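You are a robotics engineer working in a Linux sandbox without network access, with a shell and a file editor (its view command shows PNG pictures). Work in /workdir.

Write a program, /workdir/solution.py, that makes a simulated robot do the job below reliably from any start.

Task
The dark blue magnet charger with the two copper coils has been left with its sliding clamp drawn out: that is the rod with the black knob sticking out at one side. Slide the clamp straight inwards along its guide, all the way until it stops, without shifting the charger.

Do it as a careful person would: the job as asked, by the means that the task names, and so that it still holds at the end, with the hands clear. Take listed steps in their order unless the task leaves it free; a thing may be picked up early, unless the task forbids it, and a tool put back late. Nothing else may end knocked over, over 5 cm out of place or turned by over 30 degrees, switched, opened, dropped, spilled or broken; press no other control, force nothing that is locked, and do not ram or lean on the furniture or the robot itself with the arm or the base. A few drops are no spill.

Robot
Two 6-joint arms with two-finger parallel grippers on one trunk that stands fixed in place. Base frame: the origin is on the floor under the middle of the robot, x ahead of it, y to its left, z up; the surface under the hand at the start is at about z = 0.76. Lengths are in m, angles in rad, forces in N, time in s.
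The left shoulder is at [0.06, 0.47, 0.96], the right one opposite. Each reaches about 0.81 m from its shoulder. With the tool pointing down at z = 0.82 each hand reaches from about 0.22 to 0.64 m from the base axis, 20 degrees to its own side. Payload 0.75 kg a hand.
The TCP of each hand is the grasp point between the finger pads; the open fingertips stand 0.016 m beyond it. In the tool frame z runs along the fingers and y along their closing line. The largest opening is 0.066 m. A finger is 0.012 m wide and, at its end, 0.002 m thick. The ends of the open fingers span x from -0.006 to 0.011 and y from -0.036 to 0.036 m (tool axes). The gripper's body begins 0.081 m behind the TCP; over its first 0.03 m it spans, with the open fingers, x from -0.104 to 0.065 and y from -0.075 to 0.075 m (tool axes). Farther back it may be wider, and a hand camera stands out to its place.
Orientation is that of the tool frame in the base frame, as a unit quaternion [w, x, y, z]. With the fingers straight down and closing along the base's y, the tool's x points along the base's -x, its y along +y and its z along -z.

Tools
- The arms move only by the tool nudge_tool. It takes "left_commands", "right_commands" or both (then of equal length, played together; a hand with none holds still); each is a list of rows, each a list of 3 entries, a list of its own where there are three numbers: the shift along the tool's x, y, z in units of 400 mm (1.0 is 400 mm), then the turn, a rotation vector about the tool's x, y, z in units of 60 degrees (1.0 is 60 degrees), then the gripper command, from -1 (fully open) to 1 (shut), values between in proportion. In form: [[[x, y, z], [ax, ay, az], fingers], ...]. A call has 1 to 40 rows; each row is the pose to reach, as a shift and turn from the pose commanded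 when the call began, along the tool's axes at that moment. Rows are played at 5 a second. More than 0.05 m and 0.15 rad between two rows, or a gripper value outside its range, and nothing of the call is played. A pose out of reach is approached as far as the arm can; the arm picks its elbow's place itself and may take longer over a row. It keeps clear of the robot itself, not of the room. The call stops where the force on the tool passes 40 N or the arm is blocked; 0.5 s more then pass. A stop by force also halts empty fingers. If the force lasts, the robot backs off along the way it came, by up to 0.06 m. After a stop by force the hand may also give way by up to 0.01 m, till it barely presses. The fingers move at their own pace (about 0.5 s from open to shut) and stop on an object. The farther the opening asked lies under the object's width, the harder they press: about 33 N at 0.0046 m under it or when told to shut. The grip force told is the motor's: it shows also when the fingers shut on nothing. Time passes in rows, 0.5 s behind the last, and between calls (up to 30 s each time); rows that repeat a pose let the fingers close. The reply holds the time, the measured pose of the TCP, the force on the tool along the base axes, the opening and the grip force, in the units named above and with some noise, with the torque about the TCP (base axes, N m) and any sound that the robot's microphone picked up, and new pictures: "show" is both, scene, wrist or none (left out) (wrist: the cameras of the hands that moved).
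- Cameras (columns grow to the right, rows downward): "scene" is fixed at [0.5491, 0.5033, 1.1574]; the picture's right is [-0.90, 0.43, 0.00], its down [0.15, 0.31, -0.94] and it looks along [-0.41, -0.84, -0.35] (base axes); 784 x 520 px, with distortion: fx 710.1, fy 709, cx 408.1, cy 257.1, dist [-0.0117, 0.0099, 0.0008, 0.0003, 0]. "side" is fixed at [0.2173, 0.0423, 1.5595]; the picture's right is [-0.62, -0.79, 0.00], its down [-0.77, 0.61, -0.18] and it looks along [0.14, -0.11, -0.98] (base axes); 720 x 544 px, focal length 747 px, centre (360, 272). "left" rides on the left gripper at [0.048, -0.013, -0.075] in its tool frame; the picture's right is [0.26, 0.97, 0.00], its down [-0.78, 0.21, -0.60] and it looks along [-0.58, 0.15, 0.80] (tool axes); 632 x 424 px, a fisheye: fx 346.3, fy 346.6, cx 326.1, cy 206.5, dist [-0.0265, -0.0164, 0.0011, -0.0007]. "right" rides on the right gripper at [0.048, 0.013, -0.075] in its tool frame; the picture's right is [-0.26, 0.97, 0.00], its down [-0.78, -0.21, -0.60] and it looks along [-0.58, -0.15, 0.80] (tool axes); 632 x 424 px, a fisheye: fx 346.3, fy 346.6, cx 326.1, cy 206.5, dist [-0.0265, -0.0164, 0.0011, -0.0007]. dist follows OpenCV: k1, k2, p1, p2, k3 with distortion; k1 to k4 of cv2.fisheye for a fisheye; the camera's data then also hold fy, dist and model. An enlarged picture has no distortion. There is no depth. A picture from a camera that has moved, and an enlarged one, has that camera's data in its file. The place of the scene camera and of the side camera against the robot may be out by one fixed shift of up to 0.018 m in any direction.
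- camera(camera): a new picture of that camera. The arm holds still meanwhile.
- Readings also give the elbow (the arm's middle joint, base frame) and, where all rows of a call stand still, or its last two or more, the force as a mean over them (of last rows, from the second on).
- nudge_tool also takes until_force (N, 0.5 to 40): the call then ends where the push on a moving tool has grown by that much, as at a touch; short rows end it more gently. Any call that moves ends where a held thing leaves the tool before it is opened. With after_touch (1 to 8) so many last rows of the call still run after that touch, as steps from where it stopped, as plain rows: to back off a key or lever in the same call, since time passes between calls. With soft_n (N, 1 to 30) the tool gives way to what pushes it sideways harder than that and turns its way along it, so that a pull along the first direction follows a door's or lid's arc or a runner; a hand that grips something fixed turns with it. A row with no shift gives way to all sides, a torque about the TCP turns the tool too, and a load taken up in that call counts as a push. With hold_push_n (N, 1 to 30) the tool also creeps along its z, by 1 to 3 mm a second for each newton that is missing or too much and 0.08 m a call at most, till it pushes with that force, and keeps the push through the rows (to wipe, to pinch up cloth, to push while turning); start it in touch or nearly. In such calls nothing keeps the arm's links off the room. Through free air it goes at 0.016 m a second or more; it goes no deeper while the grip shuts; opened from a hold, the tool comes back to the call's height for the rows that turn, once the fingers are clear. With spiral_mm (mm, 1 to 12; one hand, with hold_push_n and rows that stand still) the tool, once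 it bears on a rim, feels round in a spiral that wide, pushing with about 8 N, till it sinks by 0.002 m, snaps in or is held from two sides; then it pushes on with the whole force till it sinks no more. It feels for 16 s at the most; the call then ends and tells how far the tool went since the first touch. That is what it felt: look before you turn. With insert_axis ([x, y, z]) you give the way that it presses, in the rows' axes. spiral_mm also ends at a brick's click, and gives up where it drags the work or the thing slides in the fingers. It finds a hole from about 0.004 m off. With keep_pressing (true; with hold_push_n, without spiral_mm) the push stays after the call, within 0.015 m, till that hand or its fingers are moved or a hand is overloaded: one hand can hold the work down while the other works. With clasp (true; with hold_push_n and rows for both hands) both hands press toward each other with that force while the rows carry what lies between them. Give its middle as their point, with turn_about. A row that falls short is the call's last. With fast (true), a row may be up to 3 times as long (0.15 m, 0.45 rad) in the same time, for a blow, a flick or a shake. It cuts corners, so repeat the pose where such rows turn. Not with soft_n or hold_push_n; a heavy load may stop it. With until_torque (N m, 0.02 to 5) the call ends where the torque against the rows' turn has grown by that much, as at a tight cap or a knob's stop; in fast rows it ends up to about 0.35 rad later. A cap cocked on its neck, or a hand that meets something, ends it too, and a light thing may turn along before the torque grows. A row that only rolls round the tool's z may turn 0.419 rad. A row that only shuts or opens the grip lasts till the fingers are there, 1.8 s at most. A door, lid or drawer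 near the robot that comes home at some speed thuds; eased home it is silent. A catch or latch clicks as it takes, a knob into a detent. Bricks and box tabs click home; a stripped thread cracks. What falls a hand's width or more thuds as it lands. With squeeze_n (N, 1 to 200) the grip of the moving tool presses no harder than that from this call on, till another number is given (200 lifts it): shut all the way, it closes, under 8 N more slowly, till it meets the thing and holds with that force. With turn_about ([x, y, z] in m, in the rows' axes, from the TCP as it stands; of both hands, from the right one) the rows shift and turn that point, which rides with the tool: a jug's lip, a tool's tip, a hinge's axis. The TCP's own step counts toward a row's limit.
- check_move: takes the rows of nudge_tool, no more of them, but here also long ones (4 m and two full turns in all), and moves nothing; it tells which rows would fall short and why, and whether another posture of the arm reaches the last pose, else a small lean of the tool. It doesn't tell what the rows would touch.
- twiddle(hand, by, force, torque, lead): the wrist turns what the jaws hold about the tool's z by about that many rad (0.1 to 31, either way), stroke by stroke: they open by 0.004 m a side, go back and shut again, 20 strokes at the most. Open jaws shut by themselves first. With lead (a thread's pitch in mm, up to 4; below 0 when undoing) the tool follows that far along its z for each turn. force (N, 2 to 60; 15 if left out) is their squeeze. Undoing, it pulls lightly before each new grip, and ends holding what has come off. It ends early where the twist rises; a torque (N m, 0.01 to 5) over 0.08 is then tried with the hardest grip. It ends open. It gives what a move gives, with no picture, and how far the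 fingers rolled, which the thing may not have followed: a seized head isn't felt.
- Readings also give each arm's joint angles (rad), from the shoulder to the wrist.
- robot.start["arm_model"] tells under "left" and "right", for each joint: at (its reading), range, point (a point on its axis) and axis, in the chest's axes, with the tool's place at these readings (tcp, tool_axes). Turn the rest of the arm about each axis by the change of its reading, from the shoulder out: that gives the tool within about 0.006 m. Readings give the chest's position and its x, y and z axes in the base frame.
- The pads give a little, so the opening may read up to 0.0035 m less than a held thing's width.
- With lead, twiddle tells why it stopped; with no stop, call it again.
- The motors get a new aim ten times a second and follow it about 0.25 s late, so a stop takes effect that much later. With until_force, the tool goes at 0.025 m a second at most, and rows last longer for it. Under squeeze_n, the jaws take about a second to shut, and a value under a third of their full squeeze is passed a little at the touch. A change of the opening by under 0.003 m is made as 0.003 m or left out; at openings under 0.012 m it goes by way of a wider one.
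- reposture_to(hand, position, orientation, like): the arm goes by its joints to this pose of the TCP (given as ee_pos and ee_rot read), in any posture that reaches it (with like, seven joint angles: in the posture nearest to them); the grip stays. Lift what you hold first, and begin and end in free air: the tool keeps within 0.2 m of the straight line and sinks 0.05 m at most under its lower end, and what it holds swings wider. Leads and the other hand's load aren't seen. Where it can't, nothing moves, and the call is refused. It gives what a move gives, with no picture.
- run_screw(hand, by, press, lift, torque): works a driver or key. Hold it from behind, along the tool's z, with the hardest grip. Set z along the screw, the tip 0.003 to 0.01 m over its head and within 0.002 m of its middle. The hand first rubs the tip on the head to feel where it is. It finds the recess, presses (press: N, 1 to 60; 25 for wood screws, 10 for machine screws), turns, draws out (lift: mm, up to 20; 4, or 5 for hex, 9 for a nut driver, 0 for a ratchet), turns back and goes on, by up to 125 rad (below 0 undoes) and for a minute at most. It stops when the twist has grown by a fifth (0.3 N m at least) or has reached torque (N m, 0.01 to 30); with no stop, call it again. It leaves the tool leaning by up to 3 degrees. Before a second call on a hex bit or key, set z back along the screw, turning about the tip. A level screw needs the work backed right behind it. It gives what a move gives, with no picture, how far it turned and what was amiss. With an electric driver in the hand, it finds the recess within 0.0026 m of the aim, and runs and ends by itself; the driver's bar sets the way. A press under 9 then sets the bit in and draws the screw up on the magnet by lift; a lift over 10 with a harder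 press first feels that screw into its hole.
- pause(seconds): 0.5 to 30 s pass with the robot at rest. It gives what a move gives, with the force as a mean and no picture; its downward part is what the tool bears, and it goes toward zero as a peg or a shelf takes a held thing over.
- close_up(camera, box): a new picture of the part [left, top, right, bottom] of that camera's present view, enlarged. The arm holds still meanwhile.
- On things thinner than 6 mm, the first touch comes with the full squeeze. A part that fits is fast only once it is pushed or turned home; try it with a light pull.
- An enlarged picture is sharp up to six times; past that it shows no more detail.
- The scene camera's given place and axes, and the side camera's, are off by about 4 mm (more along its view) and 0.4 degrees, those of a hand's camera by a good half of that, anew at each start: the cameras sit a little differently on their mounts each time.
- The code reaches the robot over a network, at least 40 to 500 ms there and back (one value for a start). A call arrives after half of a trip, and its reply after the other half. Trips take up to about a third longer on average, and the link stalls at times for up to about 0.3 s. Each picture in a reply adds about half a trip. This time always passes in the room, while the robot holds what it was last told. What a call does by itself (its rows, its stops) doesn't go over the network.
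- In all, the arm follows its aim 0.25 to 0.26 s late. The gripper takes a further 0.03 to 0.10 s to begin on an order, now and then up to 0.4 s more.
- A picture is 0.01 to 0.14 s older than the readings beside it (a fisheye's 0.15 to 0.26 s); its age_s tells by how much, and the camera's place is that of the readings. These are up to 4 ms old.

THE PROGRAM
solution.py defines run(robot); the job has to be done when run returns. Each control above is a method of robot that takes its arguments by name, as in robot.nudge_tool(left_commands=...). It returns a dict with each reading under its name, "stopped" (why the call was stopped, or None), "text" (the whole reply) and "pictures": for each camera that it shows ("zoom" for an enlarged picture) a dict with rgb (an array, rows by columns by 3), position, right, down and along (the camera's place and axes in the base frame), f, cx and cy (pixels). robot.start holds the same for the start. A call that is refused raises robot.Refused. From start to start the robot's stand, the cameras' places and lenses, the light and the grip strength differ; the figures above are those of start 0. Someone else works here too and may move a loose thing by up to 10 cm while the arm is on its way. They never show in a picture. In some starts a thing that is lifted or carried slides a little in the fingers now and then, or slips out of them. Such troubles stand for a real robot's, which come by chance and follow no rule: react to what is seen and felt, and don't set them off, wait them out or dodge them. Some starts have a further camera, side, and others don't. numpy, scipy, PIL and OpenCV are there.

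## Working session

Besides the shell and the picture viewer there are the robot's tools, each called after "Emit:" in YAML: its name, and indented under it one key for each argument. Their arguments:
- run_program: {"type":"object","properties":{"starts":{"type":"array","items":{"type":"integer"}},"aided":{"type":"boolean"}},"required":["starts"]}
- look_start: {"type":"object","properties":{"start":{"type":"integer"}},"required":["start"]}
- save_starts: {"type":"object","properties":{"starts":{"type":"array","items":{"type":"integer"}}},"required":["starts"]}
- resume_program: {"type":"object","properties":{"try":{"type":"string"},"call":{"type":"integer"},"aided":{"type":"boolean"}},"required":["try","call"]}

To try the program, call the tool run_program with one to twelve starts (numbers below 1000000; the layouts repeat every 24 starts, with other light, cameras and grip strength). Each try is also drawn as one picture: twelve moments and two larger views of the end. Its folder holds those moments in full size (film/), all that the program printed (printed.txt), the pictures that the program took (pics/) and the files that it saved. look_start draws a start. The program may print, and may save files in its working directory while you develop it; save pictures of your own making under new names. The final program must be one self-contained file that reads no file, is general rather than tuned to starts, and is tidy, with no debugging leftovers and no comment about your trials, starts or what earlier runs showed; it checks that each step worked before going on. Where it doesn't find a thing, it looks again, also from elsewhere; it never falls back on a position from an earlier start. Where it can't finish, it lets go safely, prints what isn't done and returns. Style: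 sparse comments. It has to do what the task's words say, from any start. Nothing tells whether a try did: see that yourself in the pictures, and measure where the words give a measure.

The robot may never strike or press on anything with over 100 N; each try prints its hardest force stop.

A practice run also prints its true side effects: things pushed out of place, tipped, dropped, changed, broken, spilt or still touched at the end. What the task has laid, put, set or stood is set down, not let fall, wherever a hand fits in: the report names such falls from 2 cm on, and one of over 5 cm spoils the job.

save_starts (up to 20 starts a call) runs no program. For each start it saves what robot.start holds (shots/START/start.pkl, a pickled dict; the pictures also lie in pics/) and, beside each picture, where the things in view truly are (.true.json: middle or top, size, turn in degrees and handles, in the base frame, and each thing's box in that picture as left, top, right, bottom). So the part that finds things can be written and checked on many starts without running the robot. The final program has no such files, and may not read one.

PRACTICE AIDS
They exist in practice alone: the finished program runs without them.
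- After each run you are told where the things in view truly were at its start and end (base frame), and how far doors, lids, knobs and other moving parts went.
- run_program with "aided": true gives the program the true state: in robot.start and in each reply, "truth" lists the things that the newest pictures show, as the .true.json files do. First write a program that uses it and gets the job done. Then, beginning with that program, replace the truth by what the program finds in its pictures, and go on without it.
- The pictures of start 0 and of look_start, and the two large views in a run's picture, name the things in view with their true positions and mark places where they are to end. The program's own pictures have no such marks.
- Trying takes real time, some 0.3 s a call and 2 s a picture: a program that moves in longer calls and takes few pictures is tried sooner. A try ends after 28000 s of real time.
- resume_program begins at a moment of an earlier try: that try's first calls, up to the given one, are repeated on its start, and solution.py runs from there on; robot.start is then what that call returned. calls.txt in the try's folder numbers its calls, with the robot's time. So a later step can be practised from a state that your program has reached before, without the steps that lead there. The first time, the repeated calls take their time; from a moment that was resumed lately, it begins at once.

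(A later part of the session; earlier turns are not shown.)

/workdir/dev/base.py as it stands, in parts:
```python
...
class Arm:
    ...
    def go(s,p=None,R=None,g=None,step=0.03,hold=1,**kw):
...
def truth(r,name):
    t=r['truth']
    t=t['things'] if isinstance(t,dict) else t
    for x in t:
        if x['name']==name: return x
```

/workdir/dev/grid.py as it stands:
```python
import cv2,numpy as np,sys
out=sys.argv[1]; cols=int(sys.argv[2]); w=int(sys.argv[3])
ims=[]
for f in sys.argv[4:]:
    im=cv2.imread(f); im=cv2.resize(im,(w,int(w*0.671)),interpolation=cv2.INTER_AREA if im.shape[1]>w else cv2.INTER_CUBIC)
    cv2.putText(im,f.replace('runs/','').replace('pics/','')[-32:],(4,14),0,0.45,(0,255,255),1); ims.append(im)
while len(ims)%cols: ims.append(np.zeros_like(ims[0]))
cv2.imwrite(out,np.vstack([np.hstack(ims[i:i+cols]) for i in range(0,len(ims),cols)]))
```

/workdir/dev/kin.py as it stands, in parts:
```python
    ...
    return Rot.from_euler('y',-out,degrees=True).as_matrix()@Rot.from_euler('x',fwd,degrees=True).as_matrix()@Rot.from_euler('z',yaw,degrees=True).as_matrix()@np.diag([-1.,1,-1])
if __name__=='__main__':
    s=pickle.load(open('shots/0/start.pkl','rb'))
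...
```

Emit:
run_program:
  starts: [3,4]
  aided: true

```text
start 3: the program ran to its end; ended at 30 s after 29 calls; force stops 2, the hardest at 40 N; side effects: none; picture: runs/006_start3/film.png
truly, at the start (base frame, m): magnet charger clamp middle [0.414, -0.001, 0.827], slid to 0.0 (shut 0.03, open 0.0); charge button middle [0.356, 0.028, 0.821], slid to -0.0 (shut 0.0, open 0.003); magnet charger switch middle [0.324, 0.102, 0.789], turned to 8.0 degrees (shut 8.0, open -8.0); magnet charger middle [0.39, 0.06, 0.799], turned -90.0 degrees; magnet charger cord middle [0.451, 0.173, 0.803]; magnet charger plug middle [0.477, 0.2, 0.781], turned -90.0 degrees; parts brush middle [0.53, -0.21, 0.768], turned -82.0 degrees; split tyre middle [0.555, 0.065, 0.767], turned -90.0 degrees; scorched armature middle [0.549, 0.032, 0.768], turned -98.0 degrees; pliers middle [0.592, -0.2, 0.768], turned -96.0 degrees; parts tray middle [0.575, 0.03, 0.767], turned -90.0 degrees; chipped motor magnet middle [0.593, 0.075, 0.768], turned -90.0 degrees; parts box latch middle [0.545, 0.3, 0.782], turned to 13.0 degrees (shut 0.0, open 110.0); motor armature middle [0.596, 0.038, 0.768], turned -70.0 degrees; rear wheelset middle [0.588, -0.005, 0.769], turned -115.0 degrees; brush holder middle [0.588, 0.245, 0.769], turned -90.0 degrees
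truly, at the end (base frame, m): magnet charger clamp middle [0.417, 0.031, 0.827], slid to 0.03 (shut 0.03, open 0.0); charge button middle [0.36, 0.028, 0.821], slid to -0.0 (shut 0.0, open 0.003); magnet charger middle [0.392, 0.062, 0.799], turned -88.0 degrees; magnet charger switch middle [0.325, 0.101, 0.789], turned to 8.0 degrees (shut 8.0, open -8.0); scorched armature middle [0.549, 0.032, 0.768], turned -98.0 degrees; parts brush middle [0.53, -0.21, 0.768], turned -82.0 degrees; rear wheelset middle [0.588, -0.005, 0.769], turned -115.0 degrees; split tyre middle [0.555, 0.065, 0.767], turned -90.0 degrees; parts tray middle [0.575, 0.03, 0.767], turned -90.0 degrees; magnet charger cord middle [0.44, 0.174, 0.788]; motor armature middle [0.596, 0.038, 0.768], turned -70.0 degrees; pliers middle [0.592, -0.2, 0.768], turned -96.0 degrees; chipped motor magnet middle [0.593, 0.075, 0.768], turned -90.0 degrees; magnet charger plug middle [0.471, 0.205, 0.779], turned -82.0 degrees; armature tester button middle [0.712, -0.08, 0.787], slid to -0.0 (shut 0.0, open 0.003); parts box latch middle [0.545, 0.3, 0.782], turned to 13.0 degrees (shut 0.0, open 110.0)
truly, parts that move: magnet charger clamp slides from 30 (shut) to 0 (open) mm: 0 at the start, 0 to 30 on the way, 30 at the end; charge button slides from 0 (shut) to 3 (open) mm: -0 at the start, -0 to -0 on the way, -0 at the end; magnet charger switch turns from 8 (shut) to -8 (open) degrees: 8 at the start, 8 to 8 on the way, 8 at the end; parts box latch turns from 0 (shut) to 110 (open) degrees: 13 at the start, 13 to 13 on the way, 13 at the end; parts box lid turns from 0 (shut) to 172 (open) degrees: 6.8 at the start, 6.8 to 6.8 on the way, 6.8 at the end; armature tester button slides from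 0 (shut) to 3 (open) mm: -0 at the start, -0 to -0 on the way, -0 at the end; gauss meter button slides from 0 (shut) to 3 (open) mm: -0 at the start, -0 to -0 on the way, -0 at the end
414, 0.027, 0.827]) ([0.39, 0.06, 0.799], -90.0)
right t 18.8 cmd [ 0.414 -0.015  0.832] err [ 0.7 -5.6  3.3] rot [-0.5  0.1  0.3] F [-16.3 -23.1   5.4] open 0.0 25.0 None
    []
    (0.03, [0.414, 0.029, 0.827]) ([0.39, 0.06, 0.799], -90.0)
right t 20.4 cmd [ 0.414 -0.01   0.832] err [  1.8 -10.7   2.3] rot [-1.4  0.3  0.3] F [4.6 4.7 1. ] open 0.0 0.1 stopped in row 3 (right hand): the force on the tool passed its limit at 40 N (the readings are from after the stop); the commanded pose is now the measured one
    ['stops so far: 1, the hardest at 40 N', 'stopped in row 3 (right hand): the force on the tool passed its limit at 40 N (the readings are from after the stop); the commanded pose is now the measured one']
    (0.03, [0.416, 0.031, 0.827]) ([0.392, 0.061, 0.799], -89.0)
right t 21.8 cmd [ 0.414 -0.005  0.832] err [  1.2 -14.7   3.9] rot [-1.3  0.4  0.2] F [-11.1 -17.3   0.3] open 0.0 0.0 None
    ['stops so far: 1, the hardest at 40 N']
    (0.03, [0.416, 0.031, 0.827]) ([0.392, 0.061, 0.799], -89.0)
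right t 23.3 cmd [0.414 0.    0.832] err [  1.6 -18.7   3.7] rot [-1.9  0.6  0.2] F [-17.9 -27.4   3. ] open 0.0 0.1 None
    ['stops so far: 1, the hardest at 40 N']
    (0.03, [0.416, 0.031, 0.827]) ([0.392, 0.061, 0.799], -89.0)
right t 24.7 cmd [0.414 0.005 0.832] err [  3.3 -23.8   2.5] rot [-2.4  0.5  0.2] F [7.  8.6 3.2] open 0.0 0.1 stopped in row 3 (right hand): the force on the tool passed its limit at 40 N (the readings are from after the stop); the commanded pose is now the measured one
    ['stops so far: 2, the hardest at 40 N', 'stopped in row 3 (right hand): the force on the tool passed its limit at 40 N (the readings are from after the stop); the commanded pose is now the measured one']
    (0.03, [0.417, 0.031, 0.827]) ([0.392, 0.062, 0.799], -88.0)
right t 26.1 cmd [0.414 0.01  0.832] err [  3.2 -28.7   2.7] rot [-2.6  0.7  0.1] F [-12.6 -20.7   0.3] open 0.0 0.0 None
    ['stops so far: 2, the hardest at 40 N']
    (0.03, [0.417, 0.031, 0.827]) ([0.392, 0.062, 0.799], -88.0)
right t 28.2 cmd [ 0.414 -0.035  0.832] err [  1.2 -23.4  -6.8] rot [-3.3  1.5  0.3] F [11.9 16.1 -6.9] open 0.0 0.1 None
    ['stops so far: 2, the hardest at 40 N']
    (0.03, [0.417, 0.031, 0.827]) ([0.392, 0.062, 0.799], -88.0)
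right t 30.0 cmd [ 0.384 -0.035  0.932] err [  5.2 -21.7 -10. ] rot [-3.6  1.7  0.2] F [ 0.1 -1.  -9.5] open 0.0 0.1 None
    ['stops so far: 2, the hardest at 40 N']
    (0.03, [0.417, 0.031, 0.827]) ([0.392, 0.062, 0.799], -88.0)

start 4: the program ran to its end; ended at 31 s after 29 calls; force stops 3, the hardest at 40 N; side effects: none; picture: runs/006_start4/film.png
truly, at the start (base frame, m): magnet charger clamp middle [0.414, 0.099, 0.827], slid to 0.0 (shut 0.03, open 0.0); charge button middle [0.356, 0.128, 0.821], slid to -0.0 (shut 0.0, open 0.003); magnet charger cord middle [0.451, 0.273, 0.803]; magnet charger middle [0.39, 0.16, 0.799], turned -90.0 degrees; magnet charger switch middle [0.324, 0.202, 0.789], turned to 8.0 degrees (shut 8.0, open -8.0); magnet charger plug middle [0.477, 0.3, 0.781], turned -90.0 degrees; parts brush middle [0.53, -0.11, 0.768], turned -82.0 degrees; pliers middle [0.592, -0.1, 0.768], turned -96.0 degrees; split tyre middle [0.555, 0.165, 0.767], turned -90.0 degrees; scorched armature middle [0.549, 0.132, 0.768], turned -98.0 degrees; chipped motor magnet middle [0.593, 0.175, 0.768], turned -90.0 degrees; parts tray middle [0.575, 0.13, 0.767], turned -90.0 degrees; sponge middle [0.55, -0.29, 0.776]; motor armature middle [0.596, 0.138, 0.768], turned -70.0 degrees; motor armature middle [0.564, 0.345, 0.765], turned 165.0 degrees; motor armature middle [0.566, 0.355, 0.774], turned -152.0 degrees
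truly, at the end (base frame, m): magnet charger clamp middle [0.416, 0.131, 0.827], slid to 0.03 (shut 0.03, open 0.0); charge button middle [0.358, 0.128, 0.821], slid to -0.0 (shut 0.0, open 0.003); magnet charger middle [0.391, 0.161, 0.799], turned -89.0 degrees; magnet charger switch middle [0.325, 0.202, 0.789], turned to 8.0 degrees (shut 8.0, open -8.0); scorched armature middle [0.549, 0.132, 0.768], turned -98.0 degrees; parts brush middle [0.53, -0.11, 0.768], turned -82.0 degrees; rear wheelset middle [0.588, 0.095, 0.769], turned -115.0 degrees; split tyre middle [0.555, 0.165, 0.767], turned -90.0 degrees; parts tray middle [0.575, 0.13, 0.767], turned -90.0 degrees; magnet charger cord middle [0.441, 0.272, 0.793]; magnet charger plug middle [0.472, 0.302, 0.78], turned -84.0 degrees; motor armature middle [0.596, 0.138, 0.768], turned -70.0 degrees; pliers middle [0.592, -0.1, 0.768], turned -96.0 degrees; chipped motor magnet middle [0.593, 0.175, 0.768], turned -90.0 degrees; parts box latch middle [0.545, 0.4, 0.782], turned to 13.0 degrees (shut 0.0, open 110.0); motor magnet middle [0.562, 0.378, 0.772], turned 174.0 degrees
truly, parts that move: magnet charger clamp slides from 30 (shut) to 0 (open) mm: 0 at the start, 0 to 30 on the way, 30 at the end; charge button slides from 0 (shut) to 3 (open) mm: -0 at the start, -0 to -0 on the way, -0 at the end; magnet charger switch turns from 8 (shut) to -8 (open) degrees: 8 at the start, 8 to 8 on the way, 8 at the end; parts box latch turns from 0 (shut) to 110 (open) degrees: 13 at the start, 13 to 13 on the way, 13 at the end; parts box lid turns from 0 (shut) to 172 (open) degrees: 6.8 at the start, 6.8 to 6.8 on the way, 6.8 at the end; armature tester button slides from 0 (shut) to 3 (open) mm: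 -0 at the start, -0 to -0 on the way, -0 at the end
 [0.414 0.09  0.832] err [ 1.8 -1.1  5. ] rot [-0.1 -0.2  0. ] F [-14.5 -26.5   0.9] open 0.0 23.4 None
    []
    (0.0295, [0.414, 0.128, 0.827]) ([0.39, 0.16, 0.799], -90.0)
right t 22.1 cmd [0.414 0.095 0.832] err [ 3.6 -6.9  4.2] rot [-1.1 -0.2  0. ] F [3.8 6.5 0.5] open 0.0 0.1 stopped in row 3 (right hand): the force on the tool passed its limit at 40 N (the readings are from after the stop); the commanded pose is now the measured one
    ['stops so far: 1, the hardest at 40 N', 'stopped in row 3 (right hand): the force on the tool passed its limit at 40 N (the readings are from after the stop); the commanded pose is now the measured one']
    (0.03, [0.416, 0.13, 0.827]) ([0.391, 0.161, 0.799], -89.0)
right t 23.6 cmd [0.414 0.1   0.832] err [ 4.3 -9.1  8.2] rot [-1.  -0.1 -0.1] F [-17.9 -32.9   1.3] open 0.0 0.1 None
    ['stops so far: 1, the hardest at 40 N']
    (0.03, [0.416, 0.131, 0.827]) ([0.391, 0.161, 0.799], -89.0)
right t 24.8 cmd [0.414 0.105 0.832] err [  4.6 -14.1   8.1] rot [-1.7 -0.1  0. ] F [11. 19.  6.] open 0.0 0.0 stopped in row 2 (right hand): the force on the tool passed its limit at 40 N (the readings are from after the stop); the commanded pose is now the measured one
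    ['stops so far: 2, the hardest at 40 N', 'stopped in row 2 (right hand): the force on the tool passed its limit at 40 N (the readings are from after the stop); the commanded pose is now the measured one']
    (0.03, [0.416, 0.131, 0.827]) ([0.391, 0.161, 0.799], -89.0)
right t 26.4 cmd [0.414 0.11  0.832] err [  4.7 -19.2   8.2] rot [-1.9  0.1  0. ] F [ 9.  14.9  5. ] open 0.0 0.1 stopped in row 3 (right hand): the force on the tool passed its limit at 40 N (the readings are from after the stop); the commanded pose is now the measured one
    ['stops so far: 3, the hardest at 40 N', 'stopped in row 3 (right hand): the force on the tool passed its limit at 40 N (the readings are from after the stop); the commanded pose is now the measured one']
    (0.03, [0.416, 0.131, 0.827]) ([0.391, 0.161, 0.799], -89.0)
right t 28.5 cmd [0.414 0.065 0.832] err [  2.8 -20.8  -5.3] rot [-3.   0.8 -0. ] F [13.6 22.1 -5.4] open 0.0 0.0 None
    ['stops so far: 3, the hardest at 40 N']
    (0.03, [0.416, 0.131, 0.827]) ([0.391, 0.161, 0.799], -89.0)
right t 30.4 cmd [0.384 0.065 0.932] err [  4.8 -19.   -8.5] rot [-3.2  1.   0.1] F [ 0.6 -0.9 -8.3] open 0.0 0.0 None
    ['stops so far: 3, the hardest at 40 N']
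    (0.03, [0.416, 0.131, 0.827]) ([0.391, 0.161, 0.799], -89.0)
```

```bash
cd /workdir; for s in 3 4; do cat runs/006_start$s/printed.txt | grep -v '^    \[\]' | paste - - | cut -c1-230; done; python3 dev/grid.py dev/a.png 4 470 runs/006_start3/pics/*_right.png
```

```text
left t 2.0 cmd [0.3319 0.2738 1.0736] err [ 1.  -3.9 -3.4] rot [0.1 0.6 0. ] F [11.3 -9.6  4.1] open 0.066 0.1 None	right t 3.7 cmd [ 0.414 -0.075  0.972] err [1.7 2.5 7.8] rot [ 0.5 -0.4  0.2] F [0.8 3.1 6.2] open 0.0 25.1 None
    (0.0, [0.414, -0.001, 0.827]) ([0.39, 0.06, 0.799], -90.0)	right t 5.3 cmd [ 0.414 -0.075  0.892] err [ 3.6  3.6 10.3] rot [ 0.5 -0.4  0.2] F [2.9 1.7 6.2] open 0.0 24.9 None
    (0.0, [0.414, -0.001, 0.827]) ([0.39, 0.06, 0.799], -90.0)	right t 7.6 cmd [ 0.414 -0.075  0.832] err [2.2 2.  8.4] rot [ 0.4 -0.3  0.2] F [3.3 3.2 6.5] open 0.0 24.8 None
    (0.0, [0.414, -0.001, 0.827]) ([0.39, 0.06, 0.799], -90.0)	right t 11.4 cmd [ 0.414 -0.035  0.832] err [ 0.  -2.7  3.4] rot [-0.1 -0.   0.1] F [-10.1 -17.2   2. ] open 0.0 24.1 None
    (0.0131, [0.414, 0.012, 0.827]) ([0.39, 0.06, 0.799], -90.0)	right t 13.9 cmd [ 0.414 -0.055  0.832] err [ -2.8  -1.5 -13.4] rot [-1.4  1.2  0.3] F [11.4 15.3 -6.6] open 0.0 25.3 None
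    (0.0133, [0.414, 0.012, 0.827]) ([0.39, 0.06, 0.799], -90.0)	right t 17.3 cmd [ 0.414 -0.02   0.832] err [ 0.4 -2.3  3.5] rot [-0.1 -0.   0.1] F [-11.  -16.8   2.2] open 0.0 24.6 None
    (0.0284, [0.414, 0.027, 0.827]) ([0.39, 0.06, 0.799], -90.0)	right t 18.8 cmd [ 0.414 -0.015  0.832] err [ 0.7 -5.6  3.3] rot [-0.5  0.1  0.3] F [-16.3 -23.1   5.4] open 0.0 25.0 None
    (0.03, [0.414, 0.029, 0.827]) ([0.39, 0.06, 0.799], -90.0)	right t 20.4 cmd [ 0.414 -0.01   0.832] err [  1.8 -10.7   2.3] rot [-1.4  0.3  0.3] F [4.6 4.7 1. ] open 0.0 0.1 stopped in row 3 (right hand): the force on the tool 
    ['stops so far: 1, the hardest at 40 N', 'stopped in row 3 (right hand): the force on the tool passed its limit at 40 N (the readings are from after the stop); the commanded pose is now the measured one']	    (0.03, [0.416, 0.
right t 21.8 cmd [ 0.414 -0.005  0.832] err [  1.2 -14.7   3.9] rot [-1.3  0.4  0.2] F [-11.1 -17.3   0.3] open 0.0 0.0 None	    ['stops so far: 1, the hardest at 40 N']
    (0.03, [0.416, 0.031, 0.827]) ([0.392, 0.061, 0.799], -89.0)	right t 23.3 cmd [0.414 0.    0.832] err [  1.6 -18.7   3.7] rot [-1.9  0.6  0.2] F [-17.9 -27.4   3. ] open 0.0 0.1 None
    ['stops so far: 1, the hardest at 40 N']	    (0.03, [0.416, 0.031, 0.827]) ([0.392, 0.061, 0.799], -89.0)
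right t 24.7 cmd [0.414 0.005 0.832] err [  3.3 -23.8   2.5] rot [-2.4  0.5  0.2] F [7.  8.6 3.2] open 0.0 0.1 stopped in row 3 (right hand): the force on the tool passed its limit at 40 N (the readings are from after the stop); t
    (0.03, [0.417, 0.031, 0.827]) ([0.392, 0.062, 0.799], -88.0)	right t 26.1 cmd [0.414 0.01  0.832] err [  3.2 -28.7   2.7] rot [-2.6  0.7  0.1] F [-12.6 -20.7   0.3] open 0.0 0.0 None
    ['stops so far: 2, the hardest at 40 N']	    (0.03, [0.417, 0.031, 0.827]) ([0.392, 0.062, 0.799], -88.0)
right t 28.2 cmd [ 0.414 -0.035  0.832] err [  1.2 -23.4  -6.8] rot [-3.3  1.5  0.3] F [11.9 16.1 -6.9] open 0.0 0.1 None	    ['stops so far: 2, the hardest at 40 N']
    (0.03, [0.417, 0.031, 0.827]) ([0.392, 0.062, 0.799], -88.0)	right t 30.0 cmd [ 0.384 -0.035  0.932] err [  5.2 -21.7 -10. ] rot [-3.6  1.7  0.2] F [ 0.1 -1.  -9.5] open 0.0 0.1 None
    ['stops so far: 2, the hardest at 40 N']	    (0.03, [0.417, 0.031, 0.827]) ([0.392, 0.062, 0.799], -88.0)
left t 2.0 cmd [0.3994 0.3713 1.0333] err [ 1.9 -2.4 -4.7] rot [-0.1  0.7  0.1] F [14.6 -5.2  1.2] open 0.066 0.1 None	right t 3.9 cmd [0.414 0.025 0.972] err [-1.3 -2.8  5.1] rot [-0.2  0.1 -0. ] F [-11.1 -17.7  -3.1] open 0.0 23
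    (0.0, [0.414, 0.099, 0.827]) ([0.39, 0.16, 0.799], -90.0)	right t 5.5 cmd [0.414 0.025 0.892] err [1.  0.2 9.4] rot [ 0.3 -0.4  0.1] F [2.5 1.4 6.1] open 0.0 24.0 None
    (0.0, [0.414, 0.099, 0.827]) ([0.39, 0.16, 0.799], -90.0)	right t 7.9 cmd [0.414 0.025 0.832] err [2.  1.8 9.6] rot [ 0.5 -0.4  0.1] F [2.3 2.9 5.5] open 0.0 23.3 None
    (0.0, [0.414, 0.099, 0.827]) ([0.39, 0.16, 0.799], -90.0)	right t 11.7 cmd [0.414 0.065 0.832] err [ 1.4 -1.5  5.3] rot [ 0.1 -0.1  0.1] F [-12.1 -21.7   1.9] open 0.0 23.3 None
    (0.0042, [0.414, 0.103, 0.827]) ([0.39, 0.16, 0.799], -90.0)	right t 14.2 cmd [0.414 0.045 0.832] err [ -2.1  -2.8 -17.5] rot [-1.7  0.9 -0. ] F [12.7 21.7 -5. ] open 0.0 23.6 None
    (0.0042, [0.414, 0.103, 0.827]) ([0.39, 0.16, 0.799], -90.0)	right t 17.7 cmd [0.414 0.08  0.832] err [ 1.9 -1.1  5.2] rot [ 0.  -0.3  0.1] F [-13.4 -23.9   1.8] open 0.0 23.4 None
    (0.0195, [0.414, 0.118, 0.827]) ([0.39, 0.16, 0.799], -90.0)	right t 19.2 cmd [0.414 0.085 0.832] err [ 1.6 -1.4  5. ] rot [-0.1 -0.2  0. ] F [-13.9 -24.4   1.5] open 0.0 23.1 None
    (0.0243, [0.414, 0.123, 0.827]) ([0.39, 0.16, 0.799], -90.0)	right t 20.6 cmd [0.414 0.09  0.832] err [ 1.8 -1.1  5. ] rot [-0.1 -0.2  0. ] F [-14.5 -26.5   0.9] open 0.0 23.4 None
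    (0.0295, [0.414, 0.128, 0.827]) ([0.39, 0.16, 0.799], -90.0)	right t 22.1 cmd [0.414 0.095 0.832] err [ 3.6 -6.9  4.2] rot [-1.1 -0.2  0. ] F [3.8 6.5 0.5] open 0.0 0.1 stopped in row 3 (right hand): the force on the tool pass
    ['stops so far: 1, the hardest at 40 N', 'stopped in row 3 (right hand): the force on the tool passed its limit at 40 N (the readings are from after the stop); the commanded pose is now the measured one']	    (0.03, [0.416, 0.
right t 23.6 cmd [0.414 0.1   0.832] err [ 4.3 -9.1  8.2] rot [-1.  -0.1 -0.1] F [-17.9 -32.9   1.3] open 0.0 0.1 None	    ['stops so far: 1, the hardest at 40 N']
    (0.03, [0.416, 0.131, 0.827]) ([0.391, 0.161, 0.799], -89.0)	right t 24.8 cmd [0.414 0.105 0.832] err [  4.6 -14.1   8.1] rot [-1.7 -0.1  0. ] F [11. 19.  6.] open 0.0 0.0 stopped in row 2 (right hand): the force on the tool p
    ['stops so far: 2, the hardest at 40 N', 'stopped in row 2 (right hand): the force on the tool passed its limit at 40 N (the readings are from after the stop); the commanded pose is now the measured one']	    (0.03, [0.416, 0.
right t 26.4 cmd [0.414 0.11  0.832] err [  4.7 -19.2   8.2] rot [-1.9  0.1  0. ] F [ 9.  14.9  5. ] open 0.0 0.1 stopped in row 3 (right hand): the force on the tool passed its limit at 40 N (the readings are from after the stop)
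    (0.03, [0.416, 0.131, 0.827]) ([0.391, 0.161, 0.799], -89.0)	right t 28.5 cmd [0.414 0.065 0.832] err [  2.8 -20.8  -5.3] rot [-3.   0.8 -0. ] F [13.6 22.1 -5.4] open 0.0 0.0 None
    ['stops so far: 3, the hardest at 40 N']	    (0.03, [0.416, 0.131, 0.827]) ([0.391, 0.161, 0.799], -89.0)
right t 30.4 cmd [0.384 0.065 0.932] err [  4.8 -19.   -8.5] rot [-3.2  1.   0.1] F [ 0.6 -0.9 -8.3] open 0.0 0.0 None	    ['stops so far: 3, the hardest at 40 N']
    (0.03, [0.416, 0.131, 0.827]) ([0.391, 0.161, 0.799], -89.0)	
```

View /workdir/dev/a.png

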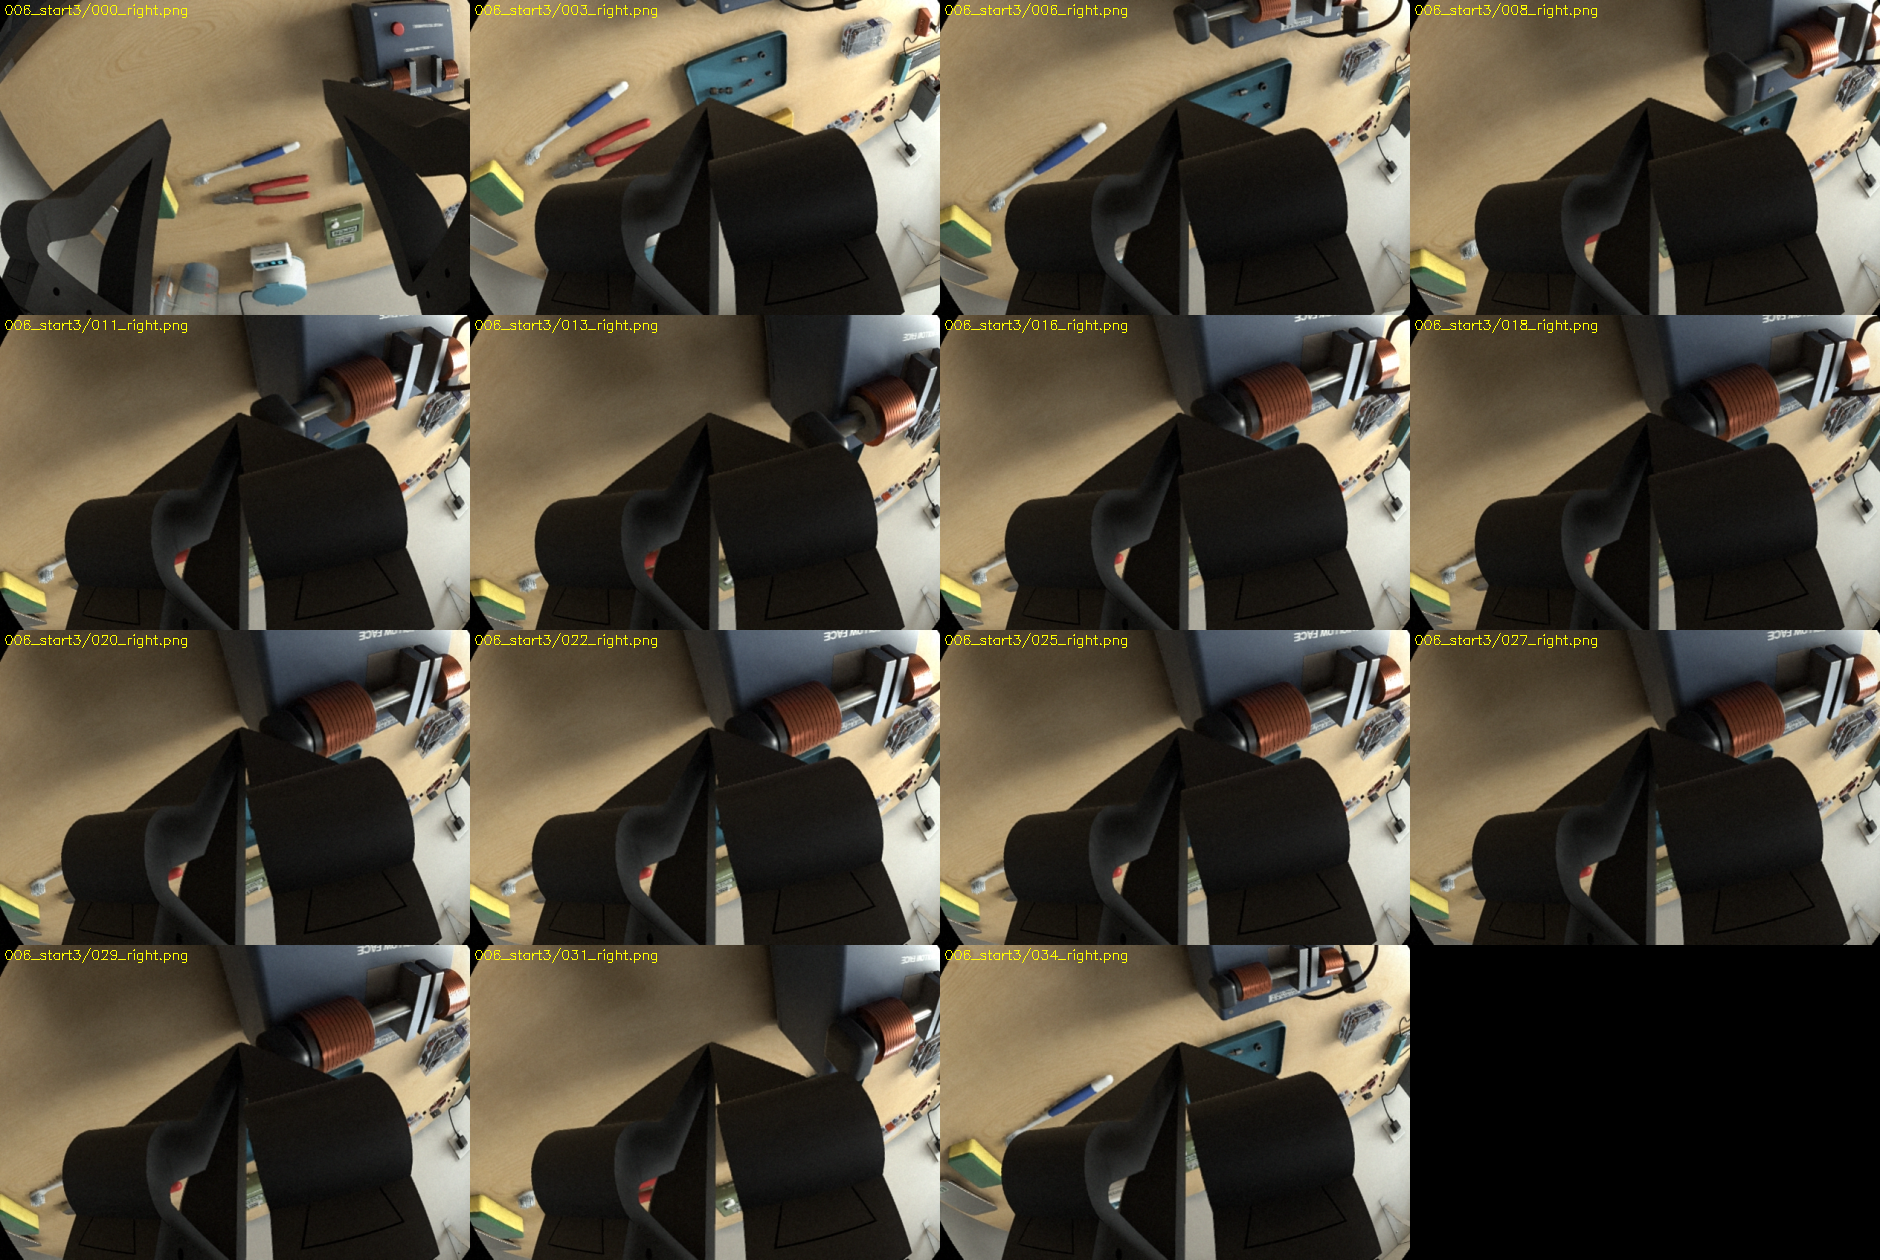

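```bash
cd /workdir; cat dev/base.py > solution.py; cat >> solution.py <<'E'
def run(robot):
    c=np.array(truth(robot.start,'magnet charger')['centre'])
    L=Arm(robot,'left');R=Arm(robot,'right')
    L.go(np.array([0.25,0.36,1.1]));R.go(np.array([0.25,-0.3,1.1]))
    for cam in('scene','side'):
        p=robot.start['pictures'][cam]
        for q,w in((c+[0,-0.015,0.01],0.105),(c+[0.024,-0.06,0.03],0.055)):
            d=q-p['position'];z=d@p['along']
            u=p['cx']+p['f']*d@p['right']/z;v=p['cy']+p['f']*d@p['down']/z;h=w*p['f']/z
            H,W=p['rgb'].shape[:2]
            robot.close_up(camera=cam,box=[int(max(0,u-h)),int(max(0,v-h*.75)),int(min(W,u+h)),int(min(H,v+h*.75))])
E
```

```text
(no output)
```

Emit:
run_program:
  starts: [0,14,9]
  aided: true

```text
start 0: the program ran to its end; ended at 7 s after 6 calls; force stops 0; side effects: none; picture: runs/007_start0/film.png
truly, at the start (base frame, m): magnet charger clamp middle [0.414, -0.001, 0.827], slid to 0.0 (shut 0.03, open 0.0); charge button middle [0.356, 0.028, 0.821], slid to -0.0 (shut 0.0, open 0.003); magnet charger switch middle [0.324, 0.102, 0.789], turned to 8.0 degrees (shut 8.0, open -8.0); magnet charger middle [0.39, 0.06, 0.799], turned -90.0 degrees; magnet charger cord middle [0.45, 0.174, 0.803]; magnet charger plug middle [0.477, 0.2, 0.781], turned -90.0 degrees; parts brush middle [0.53, -0.21, 0.768], turned -82.0 degrees; split tyre middle [0.555, 0.065, 0.767], turned -90.0 degrees; scorched armature middle [0.549, 0.032, 0.768], turned -98.0 degrees; pliers middle [0.592, -0.2, 0.768], turned -96.0 degrees; parts tray middle [0.575, 0.03, 0.767], turned -90.0 degrees; chipped motor magnet middle [0.593, 0.075, 0.768], turned -90.0 degrees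; motor armature middle [0.596, 0.038, 0.768], turned -70.0 degrees; motor armature middle [0.564, 0.245, 0.765], turned 165.0 degrees; motor armature middle [0.56, 0.253, 0.765], turned -165.0 degrees; rear wheelset middle [0.588, -0.005, 0.769], turned -115.0 degrees
truly, at the end (base frame, m): magnet charger clamp middle [0.414, -0.001, 0.827], slid to 0.0 (shut 0.03, open 0.0); magnet charger cord middle [0.45, 0.174, 0.803]; magnet charger switch middle [0.324, 0.102, 0.789], turned to 8.0 degrees (shut 8.0, open -8.0); magnet charger plug middle [0.477, 0.2, 0.781], turned -90.0 degrees; charge button middle [0.356, 0.028, 0.821], slid to -0.0 (shut 0.0, open 0.003); parts brush middle [0.53, -0.21, 0.768], turned -82.0 degrees
truly, parts that move: magnet charger clamp slides from 30 (shut) to 0 (open) mm: 0 at the start, 0 to 0 on the way, 0 at the end; charge button slides from 0 (shut) to 3 (open) mm: -0 at the start, -0 to -0 on the way, -0 at the end; magnet charger switch turns from 8 (shut) to -8 (open) degrees: 8 at the start, 8 to 8 on the way, 8 at the end; armature tester button slides from 0 (shut) to 3 (open) mm: -0 at the start, -0 to -0 on the way, -0 at the end
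left t 2.7 cmd [0.25 0.36 1.1 ] err [ 2.  -1.  -0.7] rot [-0.2  0.2  0.1] F [ 9.7 -7.4  5.2] open 0.066 0.1 None
right t 5.0 cmd [ 0.25 -0.3   1.1 ] err [ 2.1  3.4 -0.2] rot [-0.  -0.  -0.1] F [7.1 9.2 4.7] open 0.066 0.0 None

start 14: the program ran to its end; ended at 7 s after 6 calls; force stops 0; side effects: none; picture: runs/007_start14/film.png
truly, at the start (base frame, m): magnet charger clamp middle [0.414, 0.099, 0.827], slid to 0.0 (shut 0.03, open 0.0); charge button middle [0.356, 0.128, 0.821], slid to -0.0 (shut 0.0, open 0.003); magnet charger switch middle [0.324, 0.202, 0.789], turned to 8.0 degrees (shut 8.0, open -8.0); magnet charger cord middle [0.45, 0.274, 0.803]; magnet charger middle [0.39, 0.16, 0.799], turned -90.0 degrees; magnet charger plug middle [0.477, 0.3, 0.781], turned -90.0 degrees; parts brush middle [0.53, -0.11, 0.768], turned -82.0 degrees; split tyre middle [0.555, 0.165, 0.767], turned -90.0 degrees; scorched armature middle [0.549, 0.132, 0.768], turned -98.0 degrees; pliers middle [0.592, -0.1, 0.768], turned -96.0 degrees; parts box latch middle [0.545, 0.4, 0.782], turned to 13.0 degrees (shut 0.0, open 110.0); chipped motor magnet middle [0.593, 0.175, 0.768], turned -90.0 degrees; brush holder middle [0.588, 0.345, 0.769], turned -90.0 degrees; parts tray middle [0.575, 0.13, 0.767], turned -90.0 degrees; parts box lid middle [0.581, 0.398, 0.786], turned to 6.8 degrees (shut 0.0, open 172.0); sponge middle [0.55, -0.29, 0.776]
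truly, at the end (base frame, m): magnet charger clamp middle [0.414, 0.099, 0.827], slid to 0.0 (shut 0.03, open 0.0); magnet charger switch middle [0.324, 0.202, 0.789], turned to 8.0 degrees (shut 8.0, open -8.0); magnet charger cord middle [0.45, 0.274, 0.803]; charge button middle [0.356, 0.128, 0.821], slid to -0.0 (shut 0.0, open 0.003); magnet charger plug middle [0.477, 0.3, 0.781], turned -90.0 degrees; magnet charger middle [0.39, 0.16, 0.799], turned -90.0 degrees; parts box latch middle [0.545, 0.4, 0.782], turned to 13.0 degrees (shut 0.0, open 110.0)
truly, parts that move: magnet charger clamp slides from 30 (shut) to 0 (open) mm: 0 at the start, 0 to 0 on the way, 0 at the end; charge button slides from 0 (shut) to 3 (open) mm: -0 at the start, -0 to -0 on the way, -0 at the end; magnet charger switch turns from 8 (shut) to -8 (open) degrees: 8 at the start, 8 to 8 on the way, 8 at the end; parts box latch turns from 0 (shut) to 110 (open) degrees: 13 at the start, 13 to 13 on the way, 13 at the end; parts box lid turns from 0 (shut) to 172 (open) degrees: 6.8 at the start, 6.8 to 6.8 on the way, 6.8 at the end
left t 2.1 cmd [0.25 0.36 1.1 ] err [ 2.1 -2.9 -3.1] rot [-0.1  0.2 -0.1] F [ 9.  -7.1  4.5] open 0.0659 0.1 None
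right t 5.0 cmd [ 0.25 -0.3   1.1 ] err [ 2.5  2.5 -0.9] rot [ 0.3 -0.3  0. ] F [7.7 8.6 5.7] open 0.0659 0.0 None

start 9: the program ran to its end; ended at 7 s after 6 calls; force stops 0; side effects: none; picture: runs/007_start9/film.png
truly, at the start (base frame, m): magnet charger clamp middle [0.414, -0.001, 0.827], slid to 0.0 (shut 0.03, open 0.0); magnet charger cord middle [0.451, 0.173, 0.803]; charge button middle [0.356, 0.028, 0.821], slid to -0.0 (shut 0.0, open 0.003); magnet charger switch middle [0.324, 0.102, 0.789], turned to 8.0 degrees (shut 8.0, open -8.0); magnet charger middle [0.39, 0.06, 0.799], turned -90.0 degrees; magnet charger plug middle [0.477, 0.2, 0.781], turned -90.0 degrees; parts brush middle [0.53, -0.21, 0.768], turned -82.0 degrees; split tyre middle [0.555, 0.065, 0.767], turned -90.0 degrees; scorched armature middle [0.549, 0.032, 0.768], turned -98.0 degrees; motor armature middle [0.566, 0.255, 0.774], turned -152.0 degrees; motor armature middle [0.564, 0.245, 0.765], turned 165.0 degrees; parts box latch middle [0.545, 0.3, 0.782], turned to 13.0 degrees (shut 0.0, open 110.0); motor armature middle [0.56, 0.253, 0.765], turned -165.0 degrees; box divider middle [0.564, 0.263, 0.771], turned -90.0 degrees; pliers middle [0.592, -0.2, 0.768], turned -96.0 degrees; motor magnet middle [0.556, 0.268, 0.765], turned -143.0 degrees
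truly, at the end (base frame, m): magnet charger clamp middle [0.414, -0.001, 0.827], slid to 0.0 (shut 0.03, open 0.0); magnet charger cord middle [0.451, 0.173, 0.803]; magnet charger switch middle [0.324, 0.102, 0.789], turned to 8.0 degrees (shut 8.0, open -8.0); magnet charger plug middle [0.477, 0.2, 0.781], turned -90.0 degrees; charge button middle [0.356, 0.028, 0.821], slid to -0.0 (shut 0.0, open 0.003); parts box latch middle [0.545, 0.3, 0.782], turned to 13.0 degrees (shut 0.0, open 110.0); parts brush middle [0.53, -0.21, 0.768], turned -82.0 degrees; sponge middle [0.55, -0.39, 0.776]
truly, parts that move: magnet charger clamp slides from 30 (shut) to 0 (open) mm: 0 at the start, 0 to 0 on the way, 0 at the end; charge button slides from 0 (shut) to 3 (open) mm: -0 at the start, -0 to -0 on the way, -0 at the end; magnet charger switch turns from 8 (shut) to -8 (open) degrees: 8 at the start, 8 to 8 on the way, 8 at the end; parts box latch turns from 0 (shut) to 110 (open) degrees: 13 at the start, 13 to 13 on the way, 13 at the end; armature tester button slides from 0 (shut) to 3 (open) mm: -0 at the start, -0 to -0 on the way, -0 at the end
left t 2.9 cmd [0.25 0.36 1.1 ] err [ 2.7 -0.6  1.2] rot [-0.5 -0.3  0. ] F [ 8.9 -6.6  5.7] open 0.0659 0.2 None
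right t 5.2 cmd [ 0.25 -0.3   1.1 ] err [ 3.6  0.8 -5.3] rot [-0.7  0.7  0. ] F [ 5.3  3.9 -3.1] open 0.0659 0.1 None
```

```bash
cd /workdir; python3 dev/grid.py dev/a.png 4 480 runs/007_start*/pics/*_zoom.png; ls runs/007_start*/pics/*zoom.png
```

```text
runs/007_start0/pics/004_zoom.png
runs/007_start0/pics/005_zoom.png
runs/007_start0/pics/006_zoom.png
runs/007_start0/pics/007_zoom.png
runs/007_start14/pics/003_zoom.png
runs/007_start14/pics/005_zoom.png
runs/007_start14/pics/006_zoom.png
runs/007_start14/pics/007_zoom.png
runs/007_start9/pics/004_zoom.png
runs/007_start9/pics/005_zoom.png
runs/007_start9/pics/006_zoom.png
runs/007_start9/pics/007_zoom.png
```

View /workdir/dev/a.png

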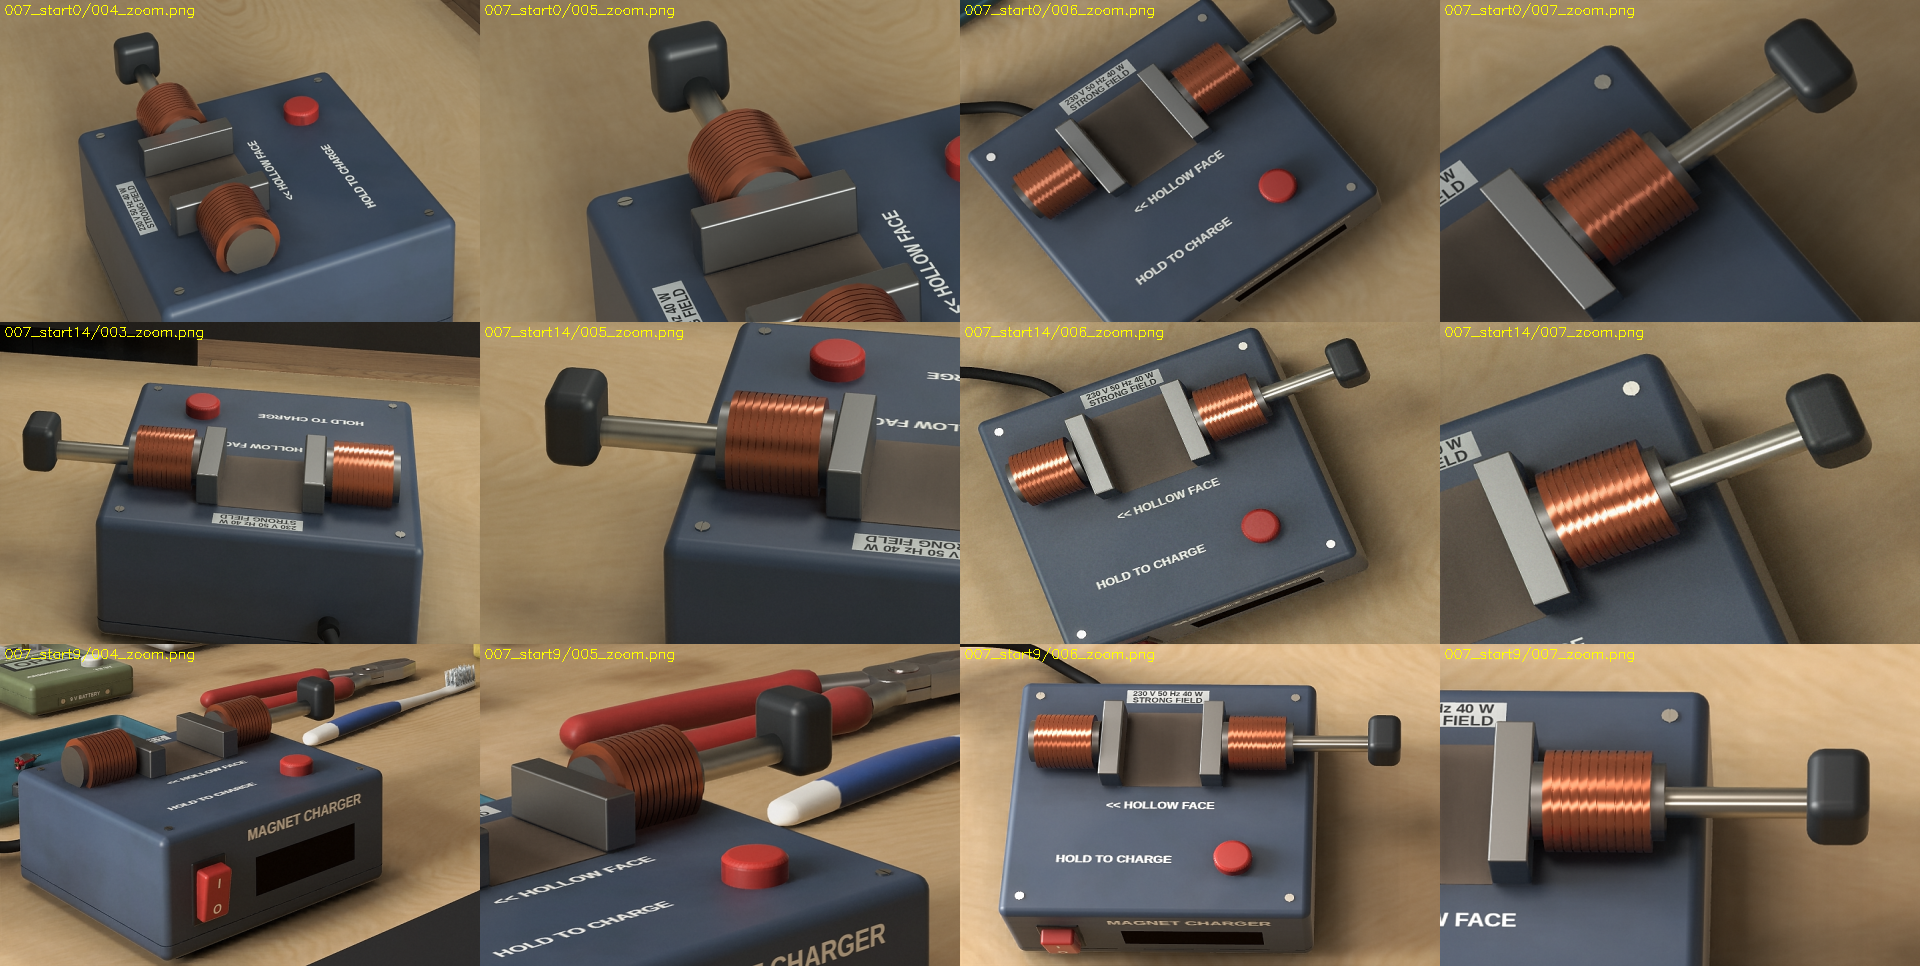

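```bash
cd /workdir; cat > dev/rect.py <<'E'
import cv2,json,numpy as np
def load(f):
    p=json.load(open(f[:-4]+'.json'));p={k:(np.array(v) if isinstance(v,list) else v) for k,v in p.items()}
    p['rgb']=cv2.imread(f)[:,:,::-1].copy();return p
def proj(p,X):
    d=X-p['position'];z=d@p['along']
    return np.stack([p['cx']+p['f']*(d@p['right'])/z,p['cy']+p['f']*(d@p['down'])/z],-1)
if __name__=='__main__':
  ims=[]
  for f,c in(('runs/007_start9/pics/006_zoom.png',(.39,.06)),):
    p=load(f);print({k:v for k,v in p.items() if k!='rgb'})
    S=8
    xs=np.arange(75,-75,-1/S);ys=np.arange(80,-115,-1/S)
    X=np.stack(np.broadcast_arrays(c[0]+xs[:,None]/1000,c[1]+ys[None]/1000,.818),-1)
    m=proj(p,X).astype('f4');im=cv2.remap(p['rgb'],m[...,0],m[...,1],cv2.INTER_CUBIC)[:,:,::-1].copy()
    for x in range(-70,71,10):
        r=int((75-x)*S);cv2.line(im,(0,r),(im.shape[1],r),(0,255,255),1);cv2.putText(im,str(x),(0,r),0,.5,(0,0,0),2)
    for y in range(-110,71,10):
        r=int((80-y)*S);cv2.line(im,(r,0),(r,im.shape[0]),(0,255,255),1);cv2.putText(im,str(y),(r,15),0,.5,(0,0,0),2)
    cv2.imwrite('dev/a.png',im)
E
python3 dev/rect.py
```

```text
{'position': array([ 0.0567, -0.029 ,  1.5423]), 'right': array([ 0.0076, -1.    ,  0.    ]), 'down': array([-0.9068, -0.0069, -0.4215]), 'along': array([ 0.4215,  0.0032, -0.9068]), 'f': 2759.3, 'cx': 605.5, 'cy': 253.5, 'age_s': 0.076}
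```

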